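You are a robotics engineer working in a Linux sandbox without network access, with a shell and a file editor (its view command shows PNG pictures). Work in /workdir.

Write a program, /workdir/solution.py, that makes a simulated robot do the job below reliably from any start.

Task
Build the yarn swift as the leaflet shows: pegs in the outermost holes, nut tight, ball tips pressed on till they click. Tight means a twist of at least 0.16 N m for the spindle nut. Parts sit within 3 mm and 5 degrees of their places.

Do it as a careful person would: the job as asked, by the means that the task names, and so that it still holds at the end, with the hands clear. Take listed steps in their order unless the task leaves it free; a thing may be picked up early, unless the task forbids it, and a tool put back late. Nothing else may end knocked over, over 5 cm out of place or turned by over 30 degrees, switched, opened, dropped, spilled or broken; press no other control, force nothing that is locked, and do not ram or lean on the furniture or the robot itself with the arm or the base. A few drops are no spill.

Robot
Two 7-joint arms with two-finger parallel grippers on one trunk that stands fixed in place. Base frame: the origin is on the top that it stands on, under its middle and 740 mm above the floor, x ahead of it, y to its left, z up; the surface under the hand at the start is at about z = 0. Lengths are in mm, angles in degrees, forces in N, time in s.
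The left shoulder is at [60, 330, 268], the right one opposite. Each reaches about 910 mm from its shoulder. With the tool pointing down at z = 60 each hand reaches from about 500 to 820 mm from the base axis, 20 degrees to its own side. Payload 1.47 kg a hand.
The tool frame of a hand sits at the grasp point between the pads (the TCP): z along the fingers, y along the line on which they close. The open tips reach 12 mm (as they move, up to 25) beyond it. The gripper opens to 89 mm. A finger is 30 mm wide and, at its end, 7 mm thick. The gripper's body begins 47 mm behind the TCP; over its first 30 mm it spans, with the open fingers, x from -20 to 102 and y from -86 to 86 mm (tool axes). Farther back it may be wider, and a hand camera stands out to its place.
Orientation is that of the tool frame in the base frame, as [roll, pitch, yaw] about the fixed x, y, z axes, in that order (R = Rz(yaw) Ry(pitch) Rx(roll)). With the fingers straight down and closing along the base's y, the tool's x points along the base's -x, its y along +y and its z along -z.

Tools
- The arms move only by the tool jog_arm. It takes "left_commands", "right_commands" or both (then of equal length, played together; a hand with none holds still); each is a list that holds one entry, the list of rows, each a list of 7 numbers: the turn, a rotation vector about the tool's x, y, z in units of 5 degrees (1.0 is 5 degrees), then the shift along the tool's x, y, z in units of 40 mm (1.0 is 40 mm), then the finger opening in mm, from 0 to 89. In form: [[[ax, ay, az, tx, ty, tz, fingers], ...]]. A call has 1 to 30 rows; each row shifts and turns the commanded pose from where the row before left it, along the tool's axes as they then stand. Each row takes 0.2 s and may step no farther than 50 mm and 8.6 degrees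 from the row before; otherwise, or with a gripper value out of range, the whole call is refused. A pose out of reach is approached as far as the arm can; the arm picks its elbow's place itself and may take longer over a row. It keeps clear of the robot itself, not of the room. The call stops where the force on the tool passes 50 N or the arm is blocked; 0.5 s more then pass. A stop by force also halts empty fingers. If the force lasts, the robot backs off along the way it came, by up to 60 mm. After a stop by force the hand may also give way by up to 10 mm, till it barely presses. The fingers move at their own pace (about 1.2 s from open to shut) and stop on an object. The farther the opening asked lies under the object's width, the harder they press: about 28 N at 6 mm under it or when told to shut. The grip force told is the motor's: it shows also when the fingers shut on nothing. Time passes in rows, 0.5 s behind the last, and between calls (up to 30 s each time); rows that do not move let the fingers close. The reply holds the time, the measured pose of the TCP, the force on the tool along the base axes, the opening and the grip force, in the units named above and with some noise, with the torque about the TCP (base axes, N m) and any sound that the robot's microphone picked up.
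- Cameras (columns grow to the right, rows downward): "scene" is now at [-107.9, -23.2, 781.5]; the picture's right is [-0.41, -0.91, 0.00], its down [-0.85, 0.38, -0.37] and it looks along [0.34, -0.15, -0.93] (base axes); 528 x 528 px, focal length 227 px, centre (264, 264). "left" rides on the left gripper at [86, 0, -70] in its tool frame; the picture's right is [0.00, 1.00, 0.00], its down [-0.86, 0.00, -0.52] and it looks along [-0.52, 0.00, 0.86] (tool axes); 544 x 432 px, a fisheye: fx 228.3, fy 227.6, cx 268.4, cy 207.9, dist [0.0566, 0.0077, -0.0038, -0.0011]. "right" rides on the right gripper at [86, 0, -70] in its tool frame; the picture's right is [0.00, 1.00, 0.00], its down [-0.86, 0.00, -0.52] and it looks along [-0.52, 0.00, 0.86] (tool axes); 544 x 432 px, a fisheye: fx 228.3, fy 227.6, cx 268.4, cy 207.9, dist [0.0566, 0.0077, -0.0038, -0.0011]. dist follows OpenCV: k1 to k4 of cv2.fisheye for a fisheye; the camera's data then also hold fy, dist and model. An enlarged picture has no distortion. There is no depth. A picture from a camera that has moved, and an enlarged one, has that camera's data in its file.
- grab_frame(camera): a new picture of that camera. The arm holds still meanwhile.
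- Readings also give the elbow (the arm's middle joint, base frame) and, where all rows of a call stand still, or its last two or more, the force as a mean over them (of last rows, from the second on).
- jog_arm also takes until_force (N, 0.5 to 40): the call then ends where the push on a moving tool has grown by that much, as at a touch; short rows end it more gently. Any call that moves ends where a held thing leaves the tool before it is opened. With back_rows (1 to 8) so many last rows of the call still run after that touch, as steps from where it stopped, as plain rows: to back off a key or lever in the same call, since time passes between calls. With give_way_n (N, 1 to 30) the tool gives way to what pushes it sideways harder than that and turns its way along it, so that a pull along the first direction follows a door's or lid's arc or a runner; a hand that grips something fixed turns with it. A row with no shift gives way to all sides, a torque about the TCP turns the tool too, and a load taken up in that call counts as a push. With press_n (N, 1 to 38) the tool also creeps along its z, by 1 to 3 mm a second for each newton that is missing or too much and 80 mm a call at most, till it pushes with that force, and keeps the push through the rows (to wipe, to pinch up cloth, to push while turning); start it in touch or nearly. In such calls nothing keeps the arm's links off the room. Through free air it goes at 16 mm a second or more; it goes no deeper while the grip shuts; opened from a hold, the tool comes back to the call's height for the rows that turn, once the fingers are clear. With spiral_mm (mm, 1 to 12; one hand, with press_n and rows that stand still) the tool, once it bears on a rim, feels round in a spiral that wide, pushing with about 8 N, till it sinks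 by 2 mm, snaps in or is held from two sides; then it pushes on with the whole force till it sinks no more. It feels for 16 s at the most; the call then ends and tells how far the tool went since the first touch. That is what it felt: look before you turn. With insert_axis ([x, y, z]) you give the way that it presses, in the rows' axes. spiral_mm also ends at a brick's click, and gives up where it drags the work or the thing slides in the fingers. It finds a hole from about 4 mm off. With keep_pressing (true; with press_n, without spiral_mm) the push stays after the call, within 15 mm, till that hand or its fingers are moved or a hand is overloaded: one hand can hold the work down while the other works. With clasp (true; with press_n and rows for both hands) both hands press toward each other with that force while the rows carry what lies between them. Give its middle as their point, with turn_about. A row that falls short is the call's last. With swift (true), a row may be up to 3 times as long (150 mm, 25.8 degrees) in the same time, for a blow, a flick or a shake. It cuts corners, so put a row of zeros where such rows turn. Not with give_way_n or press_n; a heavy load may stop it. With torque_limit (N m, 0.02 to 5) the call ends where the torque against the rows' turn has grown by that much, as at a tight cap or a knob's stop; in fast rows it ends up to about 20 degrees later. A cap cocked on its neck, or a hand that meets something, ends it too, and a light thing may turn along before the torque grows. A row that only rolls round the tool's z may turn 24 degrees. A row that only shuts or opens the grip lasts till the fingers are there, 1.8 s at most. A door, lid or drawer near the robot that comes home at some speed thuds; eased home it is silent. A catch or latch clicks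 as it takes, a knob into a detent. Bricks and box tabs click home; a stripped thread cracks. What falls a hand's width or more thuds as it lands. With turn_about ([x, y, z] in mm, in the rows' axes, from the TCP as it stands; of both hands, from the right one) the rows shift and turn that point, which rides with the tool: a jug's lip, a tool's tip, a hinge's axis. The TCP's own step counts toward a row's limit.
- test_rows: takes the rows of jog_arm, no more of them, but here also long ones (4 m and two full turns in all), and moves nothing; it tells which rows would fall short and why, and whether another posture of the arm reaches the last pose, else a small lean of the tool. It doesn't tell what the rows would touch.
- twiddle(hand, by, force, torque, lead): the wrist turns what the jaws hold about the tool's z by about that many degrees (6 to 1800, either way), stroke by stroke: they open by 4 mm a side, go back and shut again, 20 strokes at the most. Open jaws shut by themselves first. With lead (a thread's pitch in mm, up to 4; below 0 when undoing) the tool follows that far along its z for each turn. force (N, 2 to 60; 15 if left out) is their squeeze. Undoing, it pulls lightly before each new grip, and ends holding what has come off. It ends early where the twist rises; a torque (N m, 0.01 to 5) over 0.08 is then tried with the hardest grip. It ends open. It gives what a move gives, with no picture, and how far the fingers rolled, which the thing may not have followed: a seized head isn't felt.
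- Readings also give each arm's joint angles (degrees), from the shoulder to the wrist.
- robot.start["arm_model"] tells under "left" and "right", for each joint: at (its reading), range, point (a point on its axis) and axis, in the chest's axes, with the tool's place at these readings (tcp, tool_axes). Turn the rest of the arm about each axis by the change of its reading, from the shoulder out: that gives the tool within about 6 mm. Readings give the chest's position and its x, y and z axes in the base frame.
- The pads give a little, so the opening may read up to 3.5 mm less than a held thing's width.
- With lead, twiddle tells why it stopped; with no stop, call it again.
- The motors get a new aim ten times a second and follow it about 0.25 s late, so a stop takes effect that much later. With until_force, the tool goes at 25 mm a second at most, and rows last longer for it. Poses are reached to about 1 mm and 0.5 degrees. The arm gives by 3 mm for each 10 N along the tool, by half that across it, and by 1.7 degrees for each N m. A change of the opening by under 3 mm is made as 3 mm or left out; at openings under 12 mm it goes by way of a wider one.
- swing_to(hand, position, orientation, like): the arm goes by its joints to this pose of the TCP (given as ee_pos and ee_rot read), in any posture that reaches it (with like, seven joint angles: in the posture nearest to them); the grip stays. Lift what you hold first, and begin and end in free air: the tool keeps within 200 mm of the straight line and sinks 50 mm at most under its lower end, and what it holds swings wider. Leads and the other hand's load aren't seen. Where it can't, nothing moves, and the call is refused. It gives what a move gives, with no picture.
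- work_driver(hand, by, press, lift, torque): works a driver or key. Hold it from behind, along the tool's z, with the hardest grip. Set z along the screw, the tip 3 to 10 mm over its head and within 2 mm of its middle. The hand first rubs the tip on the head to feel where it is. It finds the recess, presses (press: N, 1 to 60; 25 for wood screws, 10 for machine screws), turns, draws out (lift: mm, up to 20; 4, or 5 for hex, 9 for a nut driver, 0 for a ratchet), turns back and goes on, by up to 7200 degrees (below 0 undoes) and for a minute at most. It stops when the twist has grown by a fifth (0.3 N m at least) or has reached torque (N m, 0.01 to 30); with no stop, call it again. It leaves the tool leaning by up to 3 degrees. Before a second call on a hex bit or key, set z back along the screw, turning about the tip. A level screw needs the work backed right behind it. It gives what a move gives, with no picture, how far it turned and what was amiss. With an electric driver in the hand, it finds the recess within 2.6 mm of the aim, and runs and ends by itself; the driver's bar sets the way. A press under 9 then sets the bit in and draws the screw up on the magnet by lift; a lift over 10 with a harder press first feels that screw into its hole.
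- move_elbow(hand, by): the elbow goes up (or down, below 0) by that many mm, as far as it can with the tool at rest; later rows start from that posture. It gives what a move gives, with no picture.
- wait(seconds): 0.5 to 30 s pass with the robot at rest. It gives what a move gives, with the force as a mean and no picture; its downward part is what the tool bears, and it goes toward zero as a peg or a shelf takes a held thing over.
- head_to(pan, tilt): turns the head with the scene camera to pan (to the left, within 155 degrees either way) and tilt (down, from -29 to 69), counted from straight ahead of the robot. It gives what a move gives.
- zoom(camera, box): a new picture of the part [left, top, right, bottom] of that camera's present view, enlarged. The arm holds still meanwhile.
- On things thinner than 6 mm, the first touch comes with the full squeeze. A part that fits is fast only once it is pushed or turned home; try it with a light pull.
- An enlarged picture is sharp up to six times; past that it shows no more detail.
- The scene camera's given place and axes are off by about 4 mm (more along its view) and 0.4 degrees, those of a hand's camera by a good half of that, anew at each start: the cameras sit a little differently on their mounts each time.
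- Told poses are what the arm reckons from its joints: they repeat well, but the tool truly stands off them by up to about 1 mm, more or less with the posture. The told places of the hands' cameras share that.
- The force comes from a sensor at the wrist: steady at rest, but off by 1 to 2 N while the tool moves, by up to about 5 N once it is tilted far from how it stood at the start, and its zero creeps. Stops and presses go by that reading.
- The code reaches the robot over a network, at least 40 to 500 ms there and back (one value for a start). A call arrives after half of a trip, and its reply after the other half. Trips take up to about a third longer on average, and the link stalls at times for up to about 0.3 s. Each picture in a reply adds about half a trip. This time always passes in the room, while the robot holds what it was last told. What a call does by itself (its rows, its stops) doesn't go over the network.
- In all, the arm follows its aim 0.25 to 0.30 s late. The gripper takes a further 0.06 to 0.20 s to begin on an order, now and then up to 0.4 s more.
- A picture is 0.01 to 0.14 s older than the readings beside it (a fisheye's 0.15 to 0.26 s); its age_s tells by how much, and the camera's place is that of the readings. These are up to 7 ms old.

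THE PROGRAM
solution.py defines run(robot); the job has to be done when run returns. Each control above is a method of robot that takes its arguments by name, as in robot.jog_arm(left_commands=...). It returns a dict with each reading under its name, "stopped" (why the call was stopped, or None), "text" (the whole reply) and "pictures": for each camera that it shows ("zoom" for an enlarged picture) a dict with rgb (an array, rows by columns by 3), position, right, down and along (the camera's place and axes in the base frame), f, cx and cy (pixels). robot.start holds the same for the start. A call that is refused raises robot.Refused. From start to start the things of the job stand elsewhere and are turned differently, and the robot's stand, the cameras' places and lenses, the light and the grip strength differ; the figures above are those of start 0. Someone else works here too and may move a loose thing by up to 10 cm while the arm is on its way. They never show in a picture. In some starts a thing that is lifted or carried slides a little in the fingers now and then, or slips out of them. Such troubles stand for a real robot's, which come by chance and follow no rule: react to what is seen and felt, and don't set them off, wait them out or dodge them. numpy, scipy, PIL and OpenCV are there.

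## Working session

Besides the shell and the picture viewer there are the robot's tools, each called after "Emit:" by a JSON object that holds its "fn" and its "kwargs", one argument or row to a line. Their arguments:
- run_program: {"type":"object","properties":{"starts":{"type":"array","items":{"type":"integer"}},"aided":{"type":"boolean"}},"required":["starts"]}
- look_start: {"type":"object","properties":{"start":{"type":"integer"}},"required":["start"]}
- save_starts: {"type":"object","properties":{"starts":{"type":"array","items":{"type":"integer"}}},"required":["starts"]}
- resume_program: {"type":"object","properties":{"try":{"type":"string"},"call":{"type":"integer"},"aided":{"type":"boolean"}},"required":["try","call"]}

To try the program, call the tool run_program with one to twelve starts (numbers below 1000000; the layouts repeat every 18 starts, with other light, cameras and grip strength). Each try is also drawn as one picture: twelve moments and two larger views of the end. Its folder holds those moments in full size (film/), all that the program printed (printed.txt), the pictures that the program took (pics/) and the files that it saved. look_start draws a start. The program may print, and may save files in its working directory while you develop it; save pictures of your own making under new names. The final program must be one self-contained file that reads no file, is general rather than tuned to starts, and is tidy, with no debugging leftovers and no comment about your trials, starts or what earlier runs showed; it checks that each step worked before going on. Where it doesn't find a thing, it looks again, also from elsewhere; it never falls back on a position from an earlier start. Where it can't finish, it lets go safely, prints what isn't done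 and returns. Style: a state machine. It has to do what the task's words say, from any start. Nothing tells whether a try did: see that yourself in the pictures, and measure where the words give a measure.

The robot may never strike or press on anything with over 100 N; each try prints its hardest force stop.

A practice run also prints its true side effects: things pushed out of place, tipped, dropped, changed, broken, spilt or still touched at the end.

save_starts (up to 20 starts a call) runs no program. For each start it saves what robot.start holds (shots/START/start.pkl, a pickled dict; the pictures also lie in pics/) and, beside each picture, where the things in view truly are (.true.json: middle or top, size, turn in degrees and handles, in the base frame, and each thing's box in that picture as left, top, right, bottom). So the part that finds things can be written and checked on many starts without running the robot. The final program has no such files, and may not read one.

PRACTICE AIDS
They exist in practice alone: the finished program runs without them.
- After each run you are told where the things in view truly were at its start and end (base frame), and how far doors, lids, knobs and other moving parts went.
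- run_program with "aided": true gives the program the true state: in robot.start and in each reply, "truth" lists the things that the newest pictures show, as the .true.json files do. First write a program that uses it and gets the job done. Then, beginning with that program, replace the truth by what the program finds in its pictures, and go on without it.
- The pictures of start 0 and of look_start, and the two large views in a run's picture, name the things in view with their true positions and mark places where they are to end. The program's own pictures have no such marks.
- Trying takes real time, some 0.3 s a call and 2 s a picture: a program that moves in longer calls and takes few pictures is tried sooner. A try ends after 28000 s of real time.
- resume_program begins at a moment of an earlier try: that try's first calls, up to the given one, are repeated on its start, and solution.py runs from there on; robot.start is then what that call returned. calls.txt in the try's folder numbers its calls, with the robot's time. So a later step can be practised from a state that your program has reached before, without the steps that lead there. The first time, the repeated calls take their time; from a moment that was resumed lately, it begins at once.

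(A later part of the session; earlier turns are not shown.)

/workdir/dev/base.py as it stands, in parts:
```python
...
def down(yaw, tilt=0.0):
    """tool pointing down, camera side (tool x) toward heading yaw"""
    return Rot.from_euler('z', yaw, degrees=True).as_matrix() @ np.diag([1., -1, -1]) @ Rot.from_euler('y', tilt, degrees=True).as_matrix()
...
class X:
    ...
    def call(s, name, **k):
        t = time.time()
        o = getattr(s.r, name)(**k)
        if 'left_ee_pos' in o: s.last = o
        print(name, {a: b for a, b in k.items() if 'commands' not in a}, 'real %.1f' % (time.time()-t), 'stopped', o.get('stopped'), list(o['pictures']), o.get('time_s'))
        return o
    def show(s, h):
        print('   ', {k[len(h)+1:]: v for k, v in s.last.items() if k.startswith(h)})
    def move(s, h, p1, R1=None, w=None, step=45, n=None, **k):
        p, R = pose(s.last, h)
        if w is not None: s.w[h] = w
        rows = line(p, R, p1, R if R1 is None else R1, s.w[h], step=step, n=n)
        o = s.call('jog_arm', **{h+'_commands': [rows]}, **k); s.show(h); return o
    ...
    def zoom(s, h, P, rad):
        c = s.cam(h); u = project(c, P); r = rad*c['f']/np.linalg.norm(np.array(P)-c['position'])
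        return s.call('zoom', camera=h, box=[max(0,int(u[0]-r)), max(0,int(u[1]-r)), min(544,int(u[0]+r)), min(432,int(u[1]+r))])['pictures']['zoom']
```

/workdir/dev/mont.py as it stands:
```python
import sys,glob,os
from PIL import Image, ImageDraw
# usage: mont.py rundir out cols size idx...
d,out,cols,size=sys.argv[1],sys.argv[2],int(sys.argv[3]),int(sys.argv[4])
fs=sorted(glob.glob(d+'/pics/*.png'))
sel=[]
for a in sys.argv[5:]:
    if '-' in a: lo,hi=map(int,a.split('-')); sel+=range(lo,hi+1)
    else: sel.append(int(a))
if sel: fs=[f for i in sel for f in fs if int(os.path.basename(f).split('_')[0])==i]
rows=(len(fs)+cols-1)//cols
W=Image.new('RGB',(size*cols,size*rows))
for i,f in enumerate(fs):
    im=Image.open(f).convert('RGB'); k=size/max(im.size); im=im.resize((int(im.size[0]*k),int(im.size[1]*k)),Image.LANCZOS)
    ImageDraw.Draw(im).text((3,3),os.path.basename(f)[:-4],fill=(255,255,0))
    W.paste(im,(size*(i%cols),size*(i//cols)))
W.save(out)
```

View /workdir/tmp/a.png

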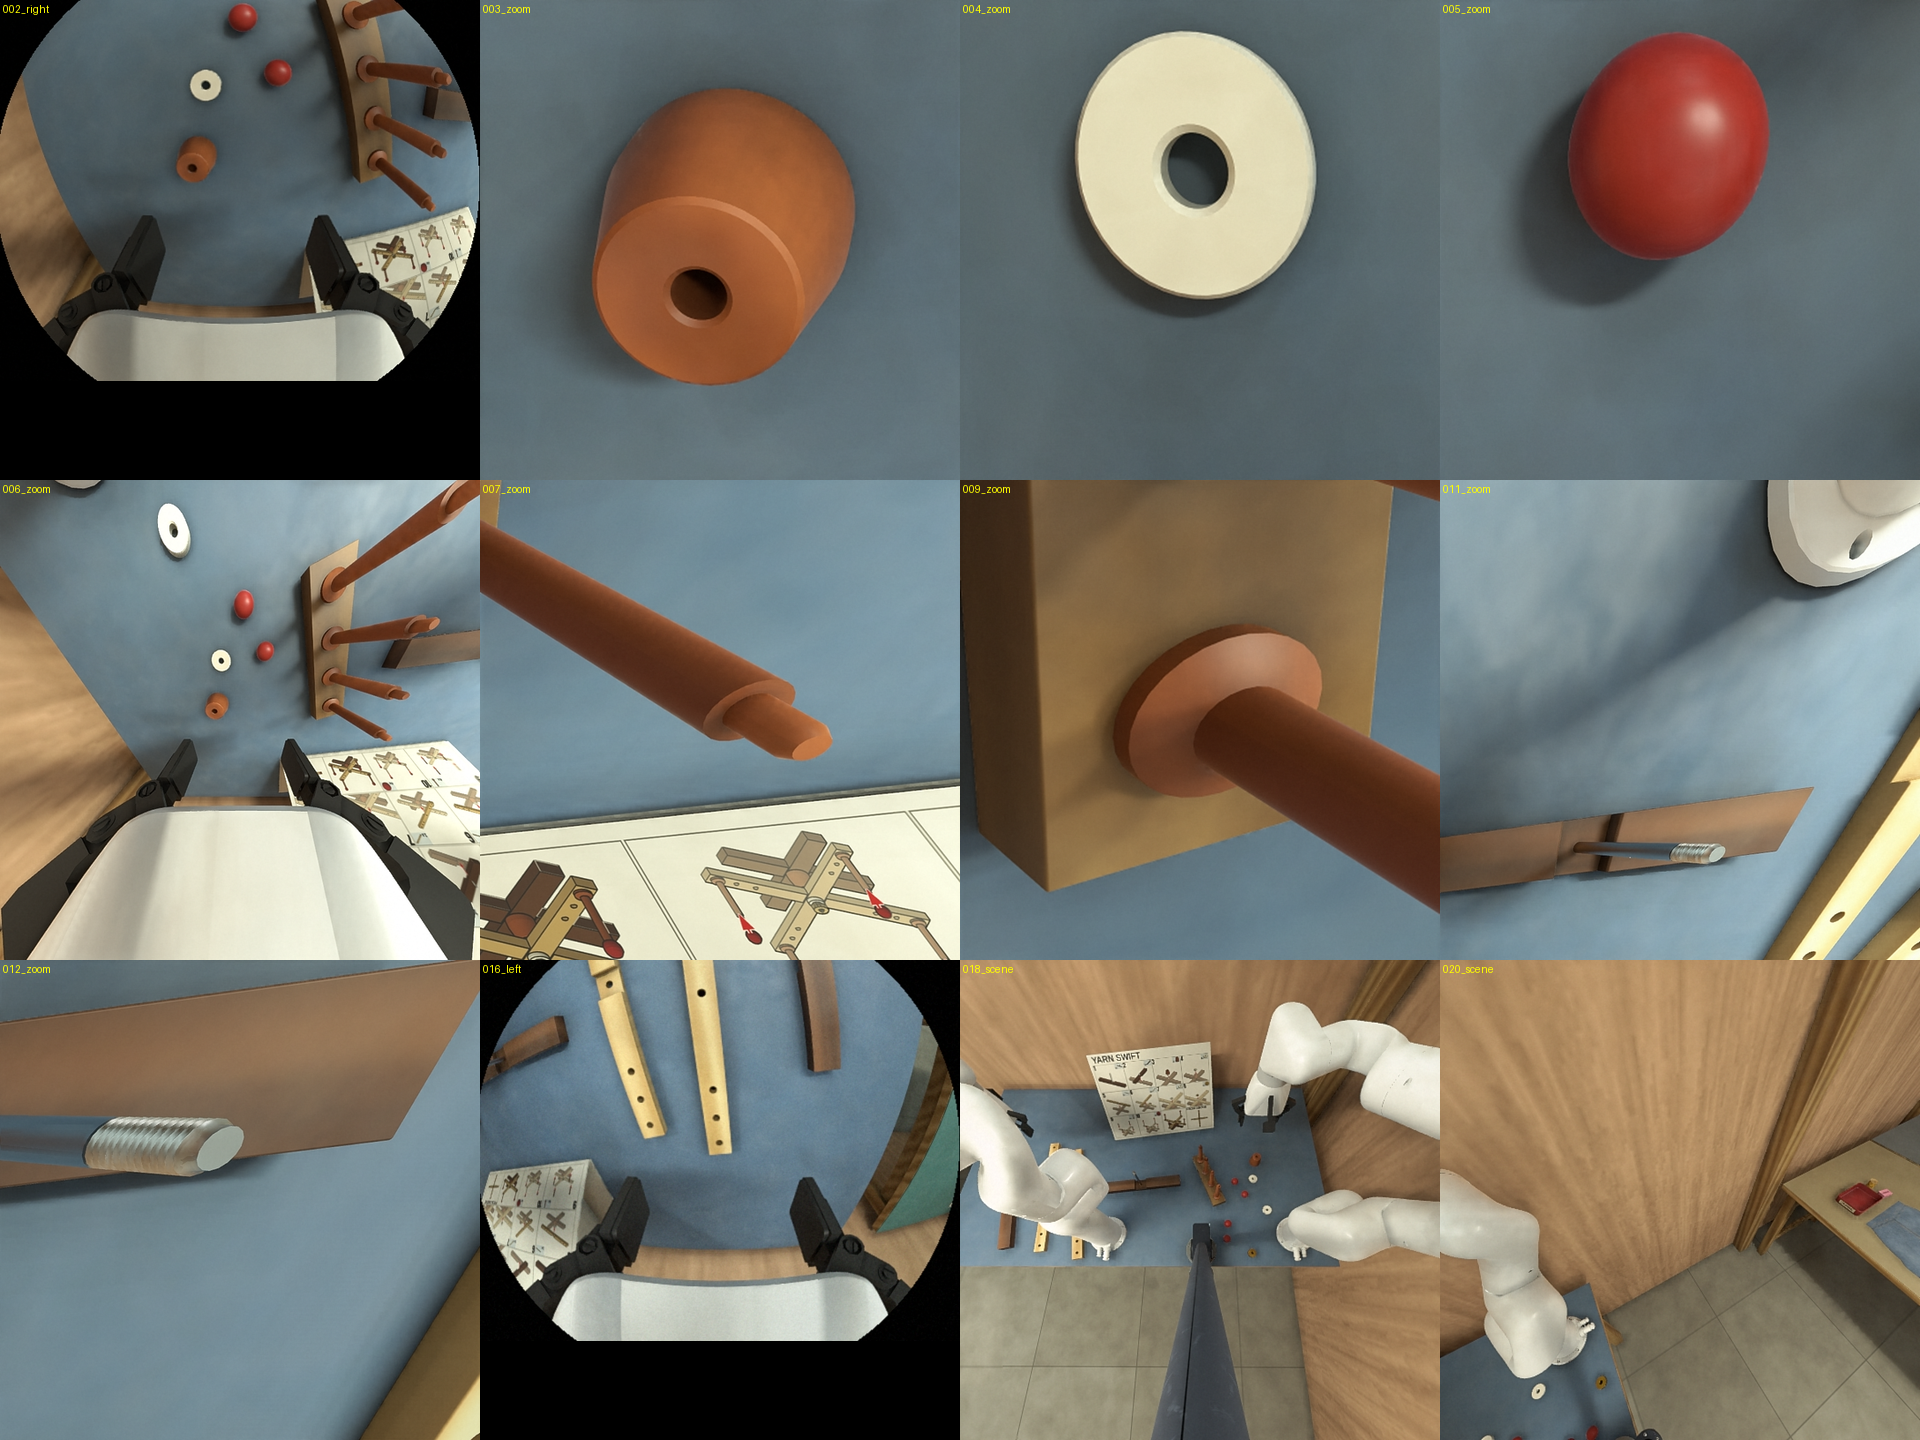

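```bash
cd /workdir; for i in 002_right 003_zoom 009_zoom 011_zoom 012_zoom; do cut -c1-200 runs/007_start17/pics/$i.json; echo; done
cat > dev/cam.py <<'E'
import json, numpy as np, cv2, glob
def load(f):
    c=json.load(open(f[:-4]+'.json'))
    for k in ('position','right','down','along','dist'):
        if k in c: c[k]=np.array(c[k],float)
    c['rgb']=cv2.imread(f)[...,::-1].copy(); return c
def pic(run,i): return load(glob.glob(f'runs/{run}*/pics/{i:03d}_*.png')[0])
def ray(c,u,v):
    x=(u-c['cx'])/c['f']; y=(v-c['cy'])/c.get('fy',c['f'])
    if c.get('model')=='fisheye':
        t=np.hypot(x,y); th=t; k=c['dist']
        for _ in range(8): th=t/(1+k[0]*th**2+k[1]*th**4+k[2]*th**6+k[3]*th**8)
        x,y=x/t*np.tan(th),y/t*np.tan(th)
    d=x*c['right']+y*c['down']+c['along']; return d/np.linalg.norm(d)
def onz(c,u,v,z):
    d=ray(c,u,v); return c['position']+d*(z-c['position'][2])/d[2]
def tri(obs):
    A=np.zeros((3,3)); b=np.zeros(3)
    for c,u,v in obs:
        d=ray(c,u,v); M=np.eye(3)-np.outer(d,d); A+=M; b+=M@c['position']
    return np.linalg.solve(A,b)
E
python3 - <<'E'
import sys; sys.path.insert(0,'dev')
from cam import *
np.set_printoptions(precision=1,suppress=True)
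k=528/480
c=pic('007',18); c2=pic('007',20)
print('wall floor',onz(c,(1296-960)*k,(1310-960)*k,-740),onz(c,(1302-960)*k,(1435-960)*k,-740),onz(c2,(1620-1440)*k,(1312-960)*k,-740),onz(c2,(1735-1440)*k,(1250-960)*k,-740))
print('table corner',onz(c,(1339-960)*k,(1266-960)*k,0),onz(c,(1290-960)*k,(1089-960)*k,0),onz(c,(1050-960)*k,(1089-960)*k,0))
print('leaflet bottom',onz(c,(1115-960)*k,(1139-960)*k,0),onz(c,(1214-960)*k,(1129-960)*k,0))
for z in (200,250,300): print('top',z,onz(c,(1086-960)*k,(1054-960)*k,z),onz(c,(1210-960)*k,(1042-960)*k,z))
print('balls',[onz(c,(u-960)*k,(v-960)*k,10) for u,v in [(1234,1181),(1244,1194),(1227,1224),(1226,1239),(1252,1253),(1253,1179),(1267,1210)]])
k=544/480
print('spindle', tri([(pic('007',12),219*k,(1148-960)*k),(pic('004',4),153,(1460-1056))]), onz(pic('007',11),(1577-1440)*k,(847-480)*k,11))
print('washer',onz(pic('007',4),(1196-960)*k,165*k,7),onz(pic('007',4),(1075-960)*k,150*k,7),onz(pic('007',4),(1316-960)*k,175*k,7))
print('spacer',onz(pic('007',3),(698-480)*k,293*k,45))
print('ball',onz(pic('007',5),(1668-1440)*k,146*k,11))
print('peg', tri([(pic('007',7),(811-480)*k,(745-480)*k),(pic('004',10),1248-1056,(1499-1056))]))
c=pic('007',16)
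for u,v in [(609,984),(701,993),(650,1125),(720,1142),(822,1065)]: print(onz(c,(u-480)*k,(v-960)*k,18))
E
```

```text
{"position": [263.5, -171.9, 219.9], "right": [0.0006, 1.0, -0.0004], "down": [0.8568, -0.0002, 0.5158], "along": [0.5158, -0.0006, -0.8568], "f": 228.3, "cx": 268.4, "cy": 207.9, "fy": 227.6, "dist":

{"position": [263.6, -171.7, 220.0], "right": [0.0003, 1.0, -0.0007], "down": [0.8568, 0.0002, 0.5157], "along": [0.5157, -0.0007, -0.8568], "f": 1421.4, "cx": 569.1, "cy": 445.7, "age_s": 0.221}

{"position": [263.6, -171.7, 220.0], "right": [0.0003, 1.0, -0.0007], "down": [0.8568, 0.0002, 0.5157], "along": [0.5157, -0.0007, -0.8568], "f": 1525.0, "cx": -942.5, "cy": 465.3, "age_s": 0.223}

{"position": [244.0, 98.3, 230.1], "right": [0.0001, 1.0, -0.0005], "down": [0.8567, 0.0002, 0.5158], "along": [0.5158, -0.0004, -0.8567], "f": 264.4, "cx": -23.2, "cy": 566.9, "age_s": 0.214}

{"position": [244.0, 98.4, 230.1], "right": [0.0, 1.0, -0.0005], "down": [0.8567, 0.0002, 0.5158], "along": [0.5158, -0.0004, -0.8567], "f": 759.7, "cx": -719.1, "cy": 623.5, "age_s": 0.224}

wall floor [-242.1 -594.7 -740. ] [-829.7 -534.6 -740. ] [ -44.3 -567.6 -740. ] [-959.1 -541.7 -740. ]
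table corner [ -39.9 -472.6   -0. ] [ 763.  -423.1    0. ] [761.  709.7   0. ]
leaflet bottom [477.9 362.8  -0. ] [530.8 -59.5   0. ]
top 200 [717.3 435.2 200. ] [786.  -37.4 200. ]
top 250 [646.6 397.7 250. ] [709.4 -34.2 250. ]
top 300 [576.  360.3 300. ] [632.9 -30.9 300. ]
balls [array([ 275.5, -131. ,   10. ]), array([ 220.9, -166. ,   10. ]), array([103.8, -96.6,  10. ]), array([ 49.6, -90.8,  10. ]), array([   1.6, -177.9,   10. ]), array([ 284.3, -205.5,   10. ]), array([ 157.2, -246.2,   10. ])]
spindle [252.7 227.2 119.7] [249.1 226.6  11. ]
washer [ 275.  -203.4    7. ] [ 273.3 -219.5    7. ] [ 276.2 -187.2    7. ]
spacer [ 350.7 -216.    45. ]
ball [ 261.9 -131.8   11. ]
peg [354.4   3.1 121.5]
[192.4 469.8  18. ]
[217.1 581.2  18. ]
[385.3 503.4  18. ]
[413.8 603.5  18. ]
[296.2 736.5  18. ]
```

```bash
cd /workdir; python3 - <<'E'
s=open('dev/base.py').read()
s=s.replace("""        print(name, {a: b for a, b in k.items() if 'commands' not in a}, 'real %.1f' % (time.time()-t), 'stopped', o.get('stopped'), list(o['pictures']), o.get('time_s'))
""","""        if not o['pictures']: print(name, {a: b for a, b in k.items() if 'commands' not in a and a not in('position','orientation')}, '%.1f' % (time.time()-t), o.get('stopped'), o.get('time_s'), end=' ')
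        for l in o['text'].split('\\n'):
            if not l.startswith(('left','right','chest','head','time_s')) and 'times;' not in l and l.strip(): print('  TEXT',l)
""")
s=s.replace("""print('   ', {k[len(h)+1:]: v for k, v in s.last.items() if k.startswith(h)})""","""print(h[0], *[s.last[h+k] for k in ('_ee_pos','_ee_rot','_contact_force','_ft_torque','_width','_finger_force','_joint angles')])""")
open('dev/base.py','w').write(s)
E
cat dev/base.py > solution.py; cat >> solution.py <<'E'
def run(robot):
    x=X(robot)
    h='right'
    def go(p,R,**k):
        print('GO',p)
        x.move(h,p,R,**k)
    go((350,-170,150),down(90))
    go((350,-170,150),down(90))
    go((350,-170,150),down(90))
    x.call('jog_arm',right_commands=[[[0,0,0,0,0,0,89]]]); x.show(h)
    x.call('jog_arm',right_commands=[[[0,0,0,0.5/40,0,0,89]]]); x.show(h)
    x.call('jog_arm',right_commands=[[[0,0,0,0.5/40,0,0,89]]]); x.show(h)
    x.call('jog_arm',right_commands=[[[0,0,0,0,0.5/40,0,89]]]); x.show(h)
    x.call('jog_arm',right_commands=[[[0,0,0,0,-0.5/40,0,89]]]); x.show(h)
    go((300,-200,85),down(90))
    for yaw in (90,0,-90):
        go((300,-200,85),down(yaw))
        x.zoom(h,(275,-203.4,4),26)
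        x.zoom(h,(350.7,-216,22),42)
        x.zoom(h,(262,-132,11),20)
    go((340,-130,150),down(-90))
    x.zoom(h,(354,3,115),20); x.zoom(h,(352,3,25),40)
    go((400,-80,150),down(0))
    x.zoom(h,(354,3,115),20); x.zoom(h,(352,3,25),40)
    go((400,-150,150),down(0))
    for w in (60,32,12,0):
        go((400,-150,150),down(0),w=w,n=7)
        x.call('zoom',camera=h,box=[170,170,370,370])
    go((420,-150,40),down(0))
    for w in (0,12,22,32,45,60):
        go((420,-150,32),down(0),w=w,n=5)
        go((420,-150,5),down(0),until_force=3,n=20)
    go((420,-150,160),down(0),w=89)
    go((240,120,160),down(0))
    x.zoom(h,(250,227,110),20); x.zoom(h,(250,227,15),50)
    go((240,150,160),down(90))
    x.zoom(h,(250,227,110),20); x.zoom(h,(250,227,15),50)
    x.call('grab_frame',camera=h)
    go((350,-170,250),down(90))
    h='left'
    go((280,520,100),down(180))
    x.zoom(h,(192,470,10),40); x.zoom(h,(385,503,10),50); x.zoom(h,(217,581,10),40)
    go((280,520,100),down(90))
    x.zoom(h,(192,470,10),40); x.zoom(h,(385,503,10),50); x.zoom(h,(217,581,10),40)
    go((220,700,100),down(90))
    x.zoom(h,(150,715,10),40); x.zoom(h,(296,736,10),40)
    go((220,700,100),down(180))
    x.zoom(h,(150,715,10),40); x.zoom(h,(296,736,10),40)
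    x.call('grab_frame',camera=h)
E
```

```text
(no output)
```

Emit:
{"fn": "run_program", "kwargs": {
  "starts": [17]
}}

```text
start 17: the program ran to its end; ended at 109 s after 73 calls; force stops 0; side effects: none; picture: runs/008_start17/film.png
truly, at the start (base frame, mm): 
truly, at the end (base frame, mm): 
g as the tool got 75.2   TEXT stopped in row 10 (right hand): the force on the tool changed by as much as was asked; the commanded pose now lies on the row's line, as far along as the tool got
r [420.5, -150.0, 20.9] [-180.0, 0.0, 0.1] [0.4, -0.2, 0.4] [0.02, 0.04, 0.01] 60.0 0.1 [-12.3, 14.8, 36.5, 142.5, -19.7, 26.8, 40.9]
GO (420, -150, 160)
jog_arm {} 1.3 None 77.0 r [419.4, -150.2, 160.3] [-180.0, -0.1, 0.1] [-0.1, 0.1, -0.1] [0.0, -0.01, 0.0] 88.8 0.1 [-16.2, -10.5, 41.9, 137.2, 9.0, 51.0, 19.5]
GO (240, 120, 160)
jog_arm {} 1.9 None 79.6 r [240.5, 119.5, 160.6] [179.9, 0.0, 0.0] [0.1, 0.0, -0.1] [-0.01, 0.01, 0.01] 88.8 0.0 [6.8, 16.1, 64.9, 119.3, -17.9, 55.2, 81.3]
GO (240, 150, 160)
jog_arm {} 2.3 None 84.1 r [239.4, 150.4, 161.2] [180.0, -0.1, 90.3] [0.1, -0.1, 0.0] [0.02, 0.01, 0.0] 88.8 0.0 [5.1, 34.4, 74.9, 111.3, -37.3, 64.0, 5.1]
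  TEXT taken
GO (350, -170, 250)
jog_arm {} 2.6 stopped in row 8 (right hand): the arm was blocked (forearm on something outside); the commanded pose is now the measured one 89.3   TEXT the right forearm leant on something, up to 82 N
  TEXT hardest press of base, trunk or arm so far: 59 N
  TEXT stops so far: 1
  TEXT stopped in row 8 (right hand): the arm was blocked (forearm on something outside); the commanded pose is now the measured one
r [331.9, -110.7, 236.7] [179.6, -0.5, 89.7] [0.2, -0.1, 0.2] [0.02, 0.03, 0.0] 88.8 0.0 [-67.7, 52.6, 123.8, 135.8, -42.0, 82.1, -13.2]
GO (280, 520, 100)
jog_arm {} 1.8 None 91.7   TEXT hardest press of base, trunk or arm so far: 59 N
  TEXT stops so far: 1
l [280.0, 519.8, 100.3] [-179.9, 0.0, -180.0] [-0.3, 0.2, 0.4] [-0.02, -0.05, 0.01] 88.8 0.1 [-55.1, -23.7, 15.7, 162.5, 9.8, 40.9, 131.9]
GO (280, 520, 100)
jog_arm {} 2.3 None 96.8   TEXT hardest press of base, trunk or arm so far: 59 N
  TEXT stops so far: 1
l [280.3, 519.5, 100.1] [-179.8, -0.1, 89.9] [0.1, -0.1, 0.8] [0.01, 0.01, 0.0] 88.8 0.1 [-39.4, -22.9, -1.3, 162.6, -1.1, 40.4, 50.1]
GO (220, 700, 100)
jog_arm {} 2.0 None 101.3   TEXT hardest press of base, trunk or arm so far: 59 N
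  TEXT stops so far: 1
l [220.4, 699.4, 100.0] [179.7, -0.1, 89.9] [-0.5, -0.2, 0.2] [0.02, -0.07, -0.01] 88.8 0.1 [-48.8, -0.8, -17.8, 141.3, 0.0, 39.2, 23.3]
GO (220, 700, 100)
jog_arm {} 2.9 None 106.5   TEXT hardest press of base, trunk or arm so far: 59 N
  TEXT stops so far: 1
l [218.8, 700.5, 100.1] [179.9, 0.0, -179.9] [-0.4, -0.6, 0.2] [0.09, -0.07, -0.01] 88.8 0.0 [-48.6, -0.7, -18.2, 141.2, -0.4, 39.5, 113.6]
  TEXT taken
```

```bash
cd /workdir; head -c 5500 runs/008_start17/printed.txt; python3 dev/mont.py runs/008_start17 tmp/a.png 6 320 1-130
```

```text
GO (350, -170, 150)
jog_arm {} 2.3 None 3.4 r [349.8, -170.0, 149.7] [179.9, 0.2, 90.0] [0.0, -0.2, 0.0] [0.03, 0.01, -0.01] 88.8 0.1 [17.3, -21.3, 11.7, 151.4, 5.3, 49.6, -65.2]
GO (350, -170, 150)
jog_arm {} 0.8 None 4.6 r [350.1, -170.4, 149.7] [-179.8, -0.2, 90.0] [-0.1, -0.1, 0.1] [0.02, -0.01, 0.0] 88.8 0.0 [17.3, -21.2, 11.3, 151.4, 5.7, 49.6, -65.8]
GO (350, -170, 150)
jog_arm {} 0.7 None 5.7 r [350.2, -170.3, 150.8] [179.9, 0.2, 90.0] [0.0, -0.1, 0.0] [0.02, 0.0, 0.0] 88.8 0.2 [17.2, -21.4, 11.7, 151.3, 5.2, 49.8, -65.3]
jog_arm {} 0.9 None 6.9 r [350.2, -170.3, 150.7] [179.9, 0.2, 90.0] [-0.1, -0.1, 0.0] [0.02, -0.01, 0.0] 88.8 0.1 [17.2, -21.4, 11.7, 151.3, 5.2, 49.8, -65.3]
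jog_arm {} 0.8 None 8.0 r [350.8, -168.7, 150.6] [179.9, 0.2, 90.0] [0.0, -0.2, 0.1] [0.03, 0.0, 0.0] 88.8 0.0 [17.3, -21.1, 11.8, 151.1, 5.2, 49.8, -65.1]
jog_arm {} 0.8 None 9.1 r [350.8, -168.8, 150.6] [179.9, 0.2, 90.0] [-0.1, -0.1, 0.0] [0.03, -0.02, 0.0] 88.8 0.0 [17.3, -21.1, 11.8, 151.1, 5.2, 49.8, -65.1]
jog_arm {} 0.8 None 10.3 r [350.8, -168.8, 150.6] [179.9, 0.2, 90.0] [-0.1, -0.1, 0.0] [0.02, -0.01, 0.0] 88.8 0.0 [17.3, -21.1, 11.8, 151.1, 5.2, 49.8, -65.1]
jog_arm {} 0.7 None 11.4 r [350.8, -168.8, 150.6] [179.9, 0.2, 90.0] [-0.1, -0.2, 0.0] [0.03, -0.01, 0.0] 88.8 0.0 [17.3, -21.1, 11.8, 151.1, 5.2, 49.8, -65.1]
GO (300, -200, 85)
jog_arm {} 1.1 None 12.8 r [299.2, -200.4, 84.9] [179.9, -0.3, 90.0] [-0.2, -0.1, 0.1] [0.02, -0.01, 0.0] 88.8 0.1 [19.1, -25.0, 10.8, 167.1, 7.9, 37.6, -67.3]
GO (300, -200, 85)
jog_arm {} 0.8 None 13.9 r [300.7, -199.5, 85.0] [180.0, -0.3, 90.0] [-0.3, 0.0, 0.1] [0.0, -0.03, 0.0] 88.8 0.1 [19.0, -24.5, 10.9, 166.8, 7.8, 37.5, -67.3]
GO (300, -200, 85)
jog_arm {} 2.4 None 19.0 r [299.5, -200.0, 84.8] [179.6, 0.2, 0.0] [-0.3, 0.0, 0.0] [0.0, -0.04, 0.0] 88.8 0.1 [4.1, -26.6, 28.4, 166.1, 19.2, 39.6, 14.8]
GO (300, -200, 85)
jog_arm {} 2.4 None 24.1 r [299.0, -200.1, 84.4] [180.0, -0.2, -90.2] [-0.1, -0.1, 0.0] [0.02, -0.01, 0.0] 88.8 0.0 [-11.9, -32.6, 46.9, 165.3, 34.3, 43.8, 94.1]
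GO (340, -130, 150)
jog_arm {} 1.2 None 27.4 r [340.4, -130.0, 150.6] [179.9, 0.2, -89.6] [-0.1, 0.1, 0.0] [-0.01, -0.01, 0.0] 88.8 0.0 [-16.7, -28.4, 50.7, 147.8, 27.2, 54.3, 103.4]
GO (400, -80, 150)
jog_arm {} 2.3 None 31.8 r [399.8, -80.1, 150.6] [179.8, -0.2, 0.2] [-0.2, -0.1, -0.1] [0.0, -0.03, 0.0] 88.8 0.1 [-10.2, -4.6, 46.3, 134.1, 4.0, 49.1, 33.1]
GO (400, -150, 150)
jog_arm {} 1.0 None 34.2 r [399.3, -150.2, 149.1] [-179.7, 0.0, -0.4] [0.0, 0.3, 0.2] [-0.04, 0.0, 0.0] 88.8 0.1 [-14.1, -13.5, 41.3, 141.6, 12.1, 49.1, 18.7]
GO (400, -150, 150)
jog_arm {} 1.6 None 36.6 r [399.8, -150.3, 150.3] [179.8, -0.2, 0.1] [0.0, 0.1, 0.2] [-0.01, 0.0, 0.01] 60.0 0.1 [-14.2, -13.5, 41.5, 141.4, 11.4, 49.3, 18.9]
GO (400, -150, 150)
jog_arm {} 2.0 None 40.2 r [400.8, -149.8, 150.2] [-179.8, 0.0, 0.1] [0.2, 0.0, 0.0] [0.01, 0.02, 0.0] 32.0 0.0 [-14.2, -13.2, 41.2, 141.2, 11.8, 49.3, 18.5]
GO (400, -150, 150)
jog_arm {} 1.9 None 43.5 r [400.3, -150.2, 150.2] [-180.0, 0.5, 0.1] [0.0, 0.0, 0.1] [0.01, 0.0, 0.0] 12.0 0.0 [-14.3, -13.0, 41.3, 140.9, 11.4, 49.9, 18.7]
GO (400, -150, 150)
jog_arm {} 1.9 None 46.5 r [400.1, -150.1, 150.1] [179.8, -0.2, 0.1] [-0.1, 0.1, 0.2] [0.0, -0.01, 0.0] 0.0 22.4 [-14.1, -13.5, 41.4, 141.4, 11.4, 49.2, 18.9]
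GO (420, -150, 40)
jog_arm {} 1.4 None 48.5 r [419.9, -149.9, 40.6] [179.9, 0.0, 0.1] [0.3, 0.0, 0.2] [0.02, 0.04, 0.01] 0.0 22.6 [-15.5, 11.1, 40.5, 142.7, -14.8, 29.7, 37.4]
GO (420, -150, 32)
jog_arm {} 1.5 None 50.4 r [420.2, -149.6, 31.8] [-180.0, -0.1, -0.5] [0.0, -0.1, 0.1] [0.02, 0.0, 0.0] 0.0 22.9 [-14.4, 12.8, 39.0, 142.6, -17.2, 28.3, 39.6]
GO (420, -150, 5)
jog_arm {'until_force': 3} 2.3 stopped in row 8 (right hand): the force on the tool changed by as much as was asked; the commanded pose now lies on the row's line, as far along as the tool got 53.0   TEXT stopped in row 8 (right hand): the force on the tool changed by as much as was asked; the commanded pose now lies on the row's line, as far along as the tool got
r [419.2, -149.6, 24.5] [-180.0, 0.0, -0.5] [0.2, 0.0, 0.4] [0.01, 0.04, 0.0] 0.0 22.7 [-13.4, 14.2, 37.8, 142.7, -19.2, 27.2, 41.2]
GO (420, -150, 32)
jog_arm {} 1.4 None 54.9 r [420.7, -150.0, 31.5] [-180.0, -0.1, 0.1] [0.2, 0.1, -0.1] [-0.01, 0.04, 0.0] 12.0 0.2 [-14.3, 12.9, 38.9, 142.6, -17.3, 28.3, 39.1]
GO (420, -150, 5)
jog_arm {'until_force': 3} 1.6 stopped in row 7 (right hand): the force on the tool changed by as much as was asked; the commanded pose now lies on the row's line, as far along as the tool got 57.1   TEXT stopped in row 7 (right hand): the force on the tool changed by as much as was asked; the commanded pose now lies on the row's line, as far along as the tool got
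r [420.4, -150.1, 25.1] [-180.0, 0.0, 0.0] [0.0, -0.2, 0.4] [0.01, 0.02, 0.01] 12.0 0.0 [-13.5, 14.2, 37.8, 142.5, -19.0, 27.5, 40.4]
GO (420, -150, 32)
jog_arm {} 1.6 None 59.0 r [420.6, -149.9, 32.5] [-180.0, -0.1, 0.1] [0.1, -0.1, -0.1] [0.01, 0.02, -0.01] 22.0 0.1 [-14.3, 12.7, 38.9, 142.6, -17.0, 28.4, 38.9]
GO (420, -150, 5)
jog_arm {'until_force': 3} 1.7 stopped in row 8 (right hand): the force on the tool changed by as much as was asked; the commanded pose now lies on the row's line, as far along as the tool got 61.4   TEXT stopped in row 8 (right hand): the force on the tool changed by as much as was asked; the commanded pose now lies on the row's line, as far along as the tool got
r [420.2, -150.2, 25.0] [-180.0, 0.0, 0.0] [0.0, 0.0, 0.7] [0.01, 0.05,
```

View /workdir/tmp/a.png

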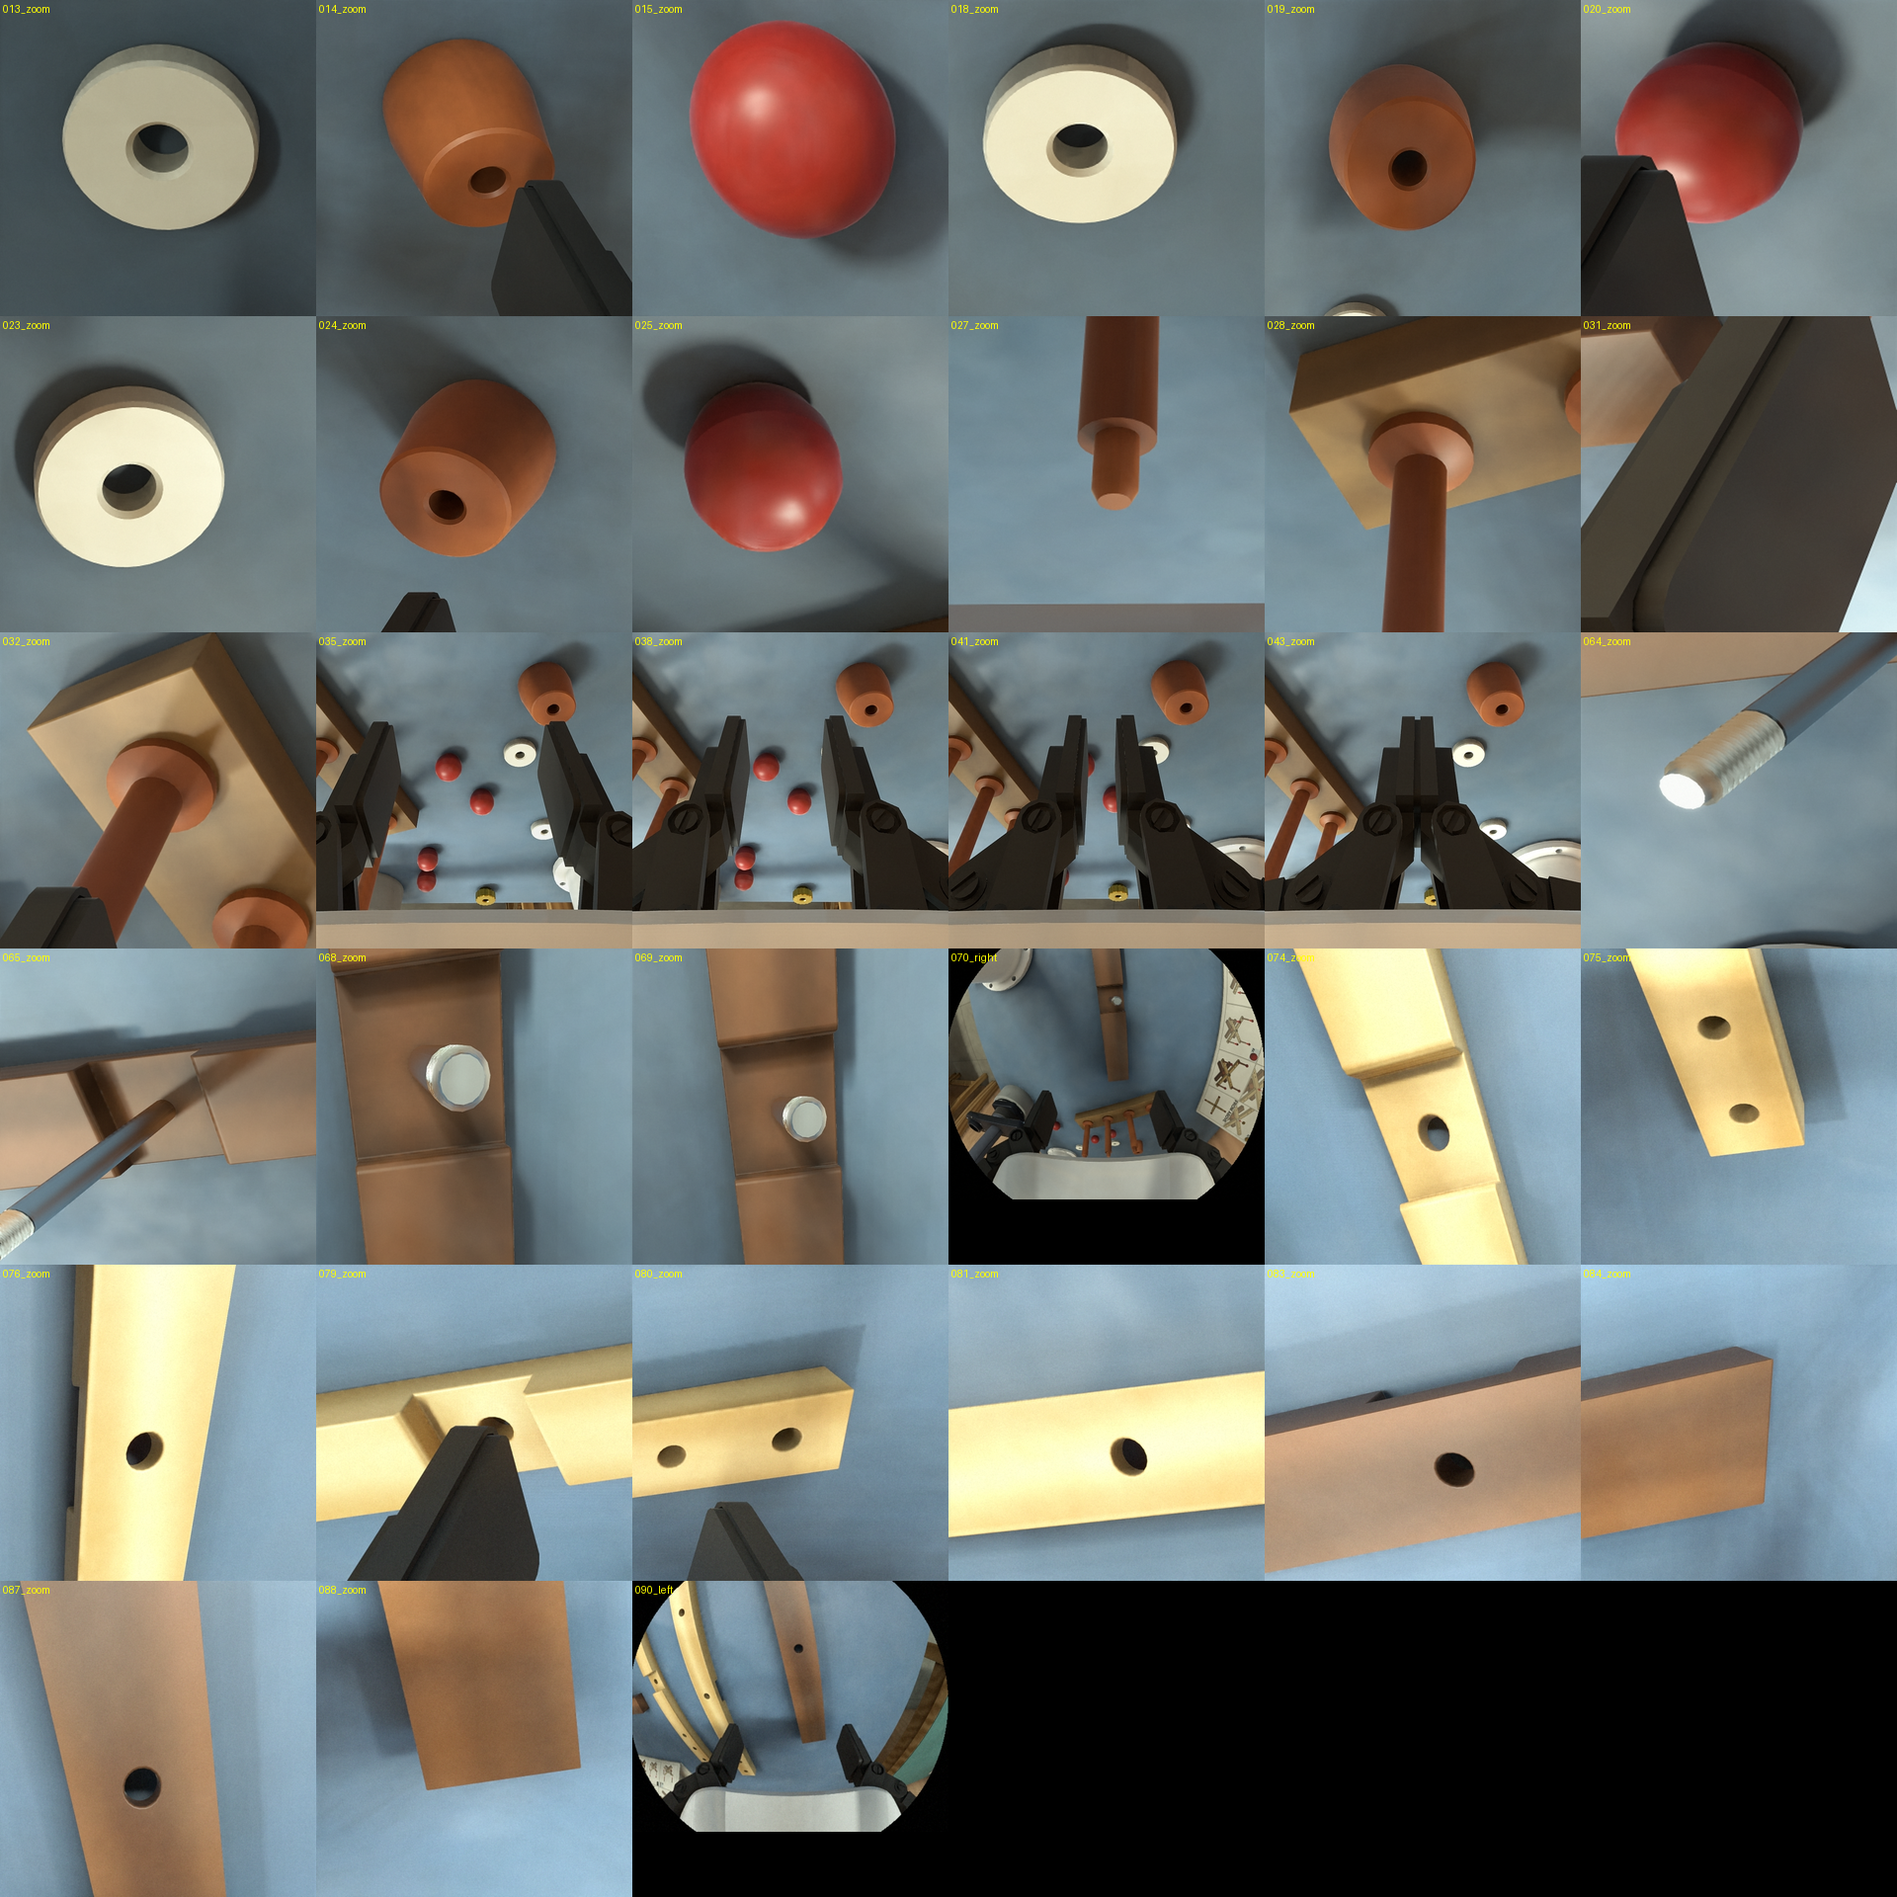

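```bash
cd /workdir; grep -A1 "until_force" runs/008_start17/printed.txt | grep "^r " | cut -c1-90; python3 - <<'E'
import sys; sys.path.insert(0,'dev')
from cam import *
np.set_printoptions(precision=1,suppress=True)
ids=[13,14,15,18,19,20,23,24,25,27,28,31,32,35,38,41,43,64,65,68,69,70,74,75,76,79,80,81,83,84,87,88,90]
def o(x,y):
    i=(y//320)*6+x//320
    return (pic('008',ids[i]),(x%320+.5)*1.7-.5,(y%320+.5)*1.7-.5)
def T(*a): return tri([o(*p) for p in a])
def Z(p,z): return onz(*o(*p),z)
def D(a,b,z): return round(float(np.linalg.norm(Z(a,z)-Z(b,z))),2)
w=T((159,153),(1091,151),(133,497)); print('washer top',w,'dia',D((996,148),(1188,148),w[2]),'hole',D((1066,148),(1121,148),w[2]-1),'chamf',D((1059,151),(1126,151),w[2]))
s=T((495,182),(1426,170),(452,513)); print('spacer top',s,'dia',D((1363,170),(1490,170),s[2]),'hole',D((1409,170),(1444,170),s[2]),'bottom',D((1346,140),(1490,140),0))
b=T((802,131),(1730,135),(773,473)); print('ball',b)
for p,q,i in [((699,120),(906,142),15),((693,473),(853,473),25)]:
    c=pic('008',i); a=ray(*o(*p))@ray(*o(*q)); print(' dia',2*np.sin(np.arccos(a)/2)*np.linalg.norm(c['position']-b))
p=tri([o(1128,507),(pic('007',7),(811-480)*544/480,(745-480)*544/480)]); print('pegtip',p,'stud',D((1105,490),(1153,490),p[2]-3),'flat',D((1110,507),(1146,507),p[2]))
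def zat(pt,xy):
    c,u,v=o(*pt); d=ray(c,u,v); t=((xy-c['position'][:2])@d[:2])/(d[:2]@d[:2]); return c['position']+t*d
sh=zat((1131,442),p[:2]); print('shoulder',sh,D((1091,442),(1171,442),sh[2]))
co=T((1438,465),(165,800));print('collar',co,D((1385,463),(1491,467),co[2]))
print('rack corner',T((1305,416),(28,739)),T((1384,535),(300,1000-41)),T((1316,360),(195,678)))
t=T((1702,801),(469,1091));print('spindle',t,'flat',D((445,1091),(492,1091),t[2]),'out',D((432,1091),(496,1091),t[2]-2))
print('thread end',zat((1785,735),t[:2]),'foot',zat((300,1080),t[:2]))
print('notch corners',T((195,1067),(727,1058)),T((232,1177),(848,1042)),T((67,1078),(744,1193)))
print('notch w',D((727,1058),(744,1193),20),'bar w',D((727,1058),(848,1042),20))
print('arm notch hole',T((1451,1146),(501,1446)),'outer hole',T((1765,1127),(796,1457)),'2nd',T((1734,1040),(679,1474)))
e1,e2=T((1826,1158),(864,1406)),T((1731,1170),(849,1486));print('end',e1,e2,np.linalg.norm(e1-e2))
print('hole dia',D((1750,1127),(1781,1127),18),D((1435,1146),(1467,1146),9),D((128,1468),(165,1468),18))
print('notch',T((1363,1086),(576,1502)),T((1418,1219),(418,1498)),D((1363,1086),(1418,1219),18))
print('upper arm hole',T((146,1468),(1142,1474)))
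fh=T((1472,1487),(144,1809));e1,e2=T((1793,1376),(587,1789)),T((1785,1520),(432,1811));print('foot hole',fh,e1,e2,np.linalg.norm(e1-e2),np.linalg.norm((e1+e2)/2-fh),D((125,1809),(163,1809),fh[2]))
E
```

```text
r [419.2, -149.6, 24.5] [-180.0, 0.0, -0.5] [0.2, 0.0, 0.4] [0.01, 0.04, 0.0] 0.0 22.7 [-1
r [420.4, -150.1, 25.1] [-180.0, 0.0, 0.0] [0.0, -0.2, 0.4] [0.01, 0.02, 0.01] 12.0 0.0 [-
r [420.2, -150.2, 25.0] [-180.0, 0.0, 0.0] [0.0, 0.0, 0.7] [0.01, 0.05, 0.0] 22.0 0.1 [-13
r [420.6, -150.3, 24.7] [-180.0, 0.0, 0.0] [0.0, -0.1, 0.8] [0.01, 0.02, 0.0] 32.0 0.0 [-1
r [419.5, -149.6, 23.5] [-180.0, 0.0, 0.1] [0.3, -0.2, 0.5] [0.05, 0.01, 0.0] 44.8 0.1 [-1
r [420.5, -150.0, 20.9] [-180.0, 0.0, 0.1] [0.4, -0.2, 0.4] [0.02, 0.04, 0.01] 60.0 0.1 [-
washer top [ 276.5 -200.1    5.4] dia 31.61 hole 9.12 chamf 11.05
spacer top [ 356.6 -214.4   36.9] dia 32.86 hole 9.05 bottom 47.31
ball [ 263.1 -126.9    8. ]
 dia 27.369079045683677
 dia 27.57044854484749
pegtip [353.3   8.8 117. ] stud 8.45 flat 6.25
shoulder [353.6   8.8 107.7] 14.33
collar [352.5   3.6  24.6] 27.88
rack corner [382.9  16.5  20.1] [358.8 -44.7  87.4] [383.2  -8.5   5. ]
spindle [250.4 233.6 114.1] flat 6.29 out 8.71
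thread end [251.8 234.5  94.9] foot [ 234.   217.9 -114.8]
notch corners [ 230.8  266.  -108.9] [250.7 231.1  29.3] [257.5 223.1  64.8]
notch w 41.45 bar w 39.9
arm notch hole [190.3 463.4   8.3] outer hole [385.4 502.2  19.1] 2nd [346.7 494.2  18.4]
end [401.3 522.4  19.1] [408.3 489.5  18.7] 33.63135034955998
hole dia 10.24 10.33 10.31
notch [182.4 416.  -25. ] [200.1 479.5  57.7] 35.47
upper arm hole [217.2 580.   18.1]
foot hole [155.9 710.4  21.7] [296.6 761.4  23.1] [305.7 723.1  22.2] 39.358258940911234 148.71747744996293 10.36
```

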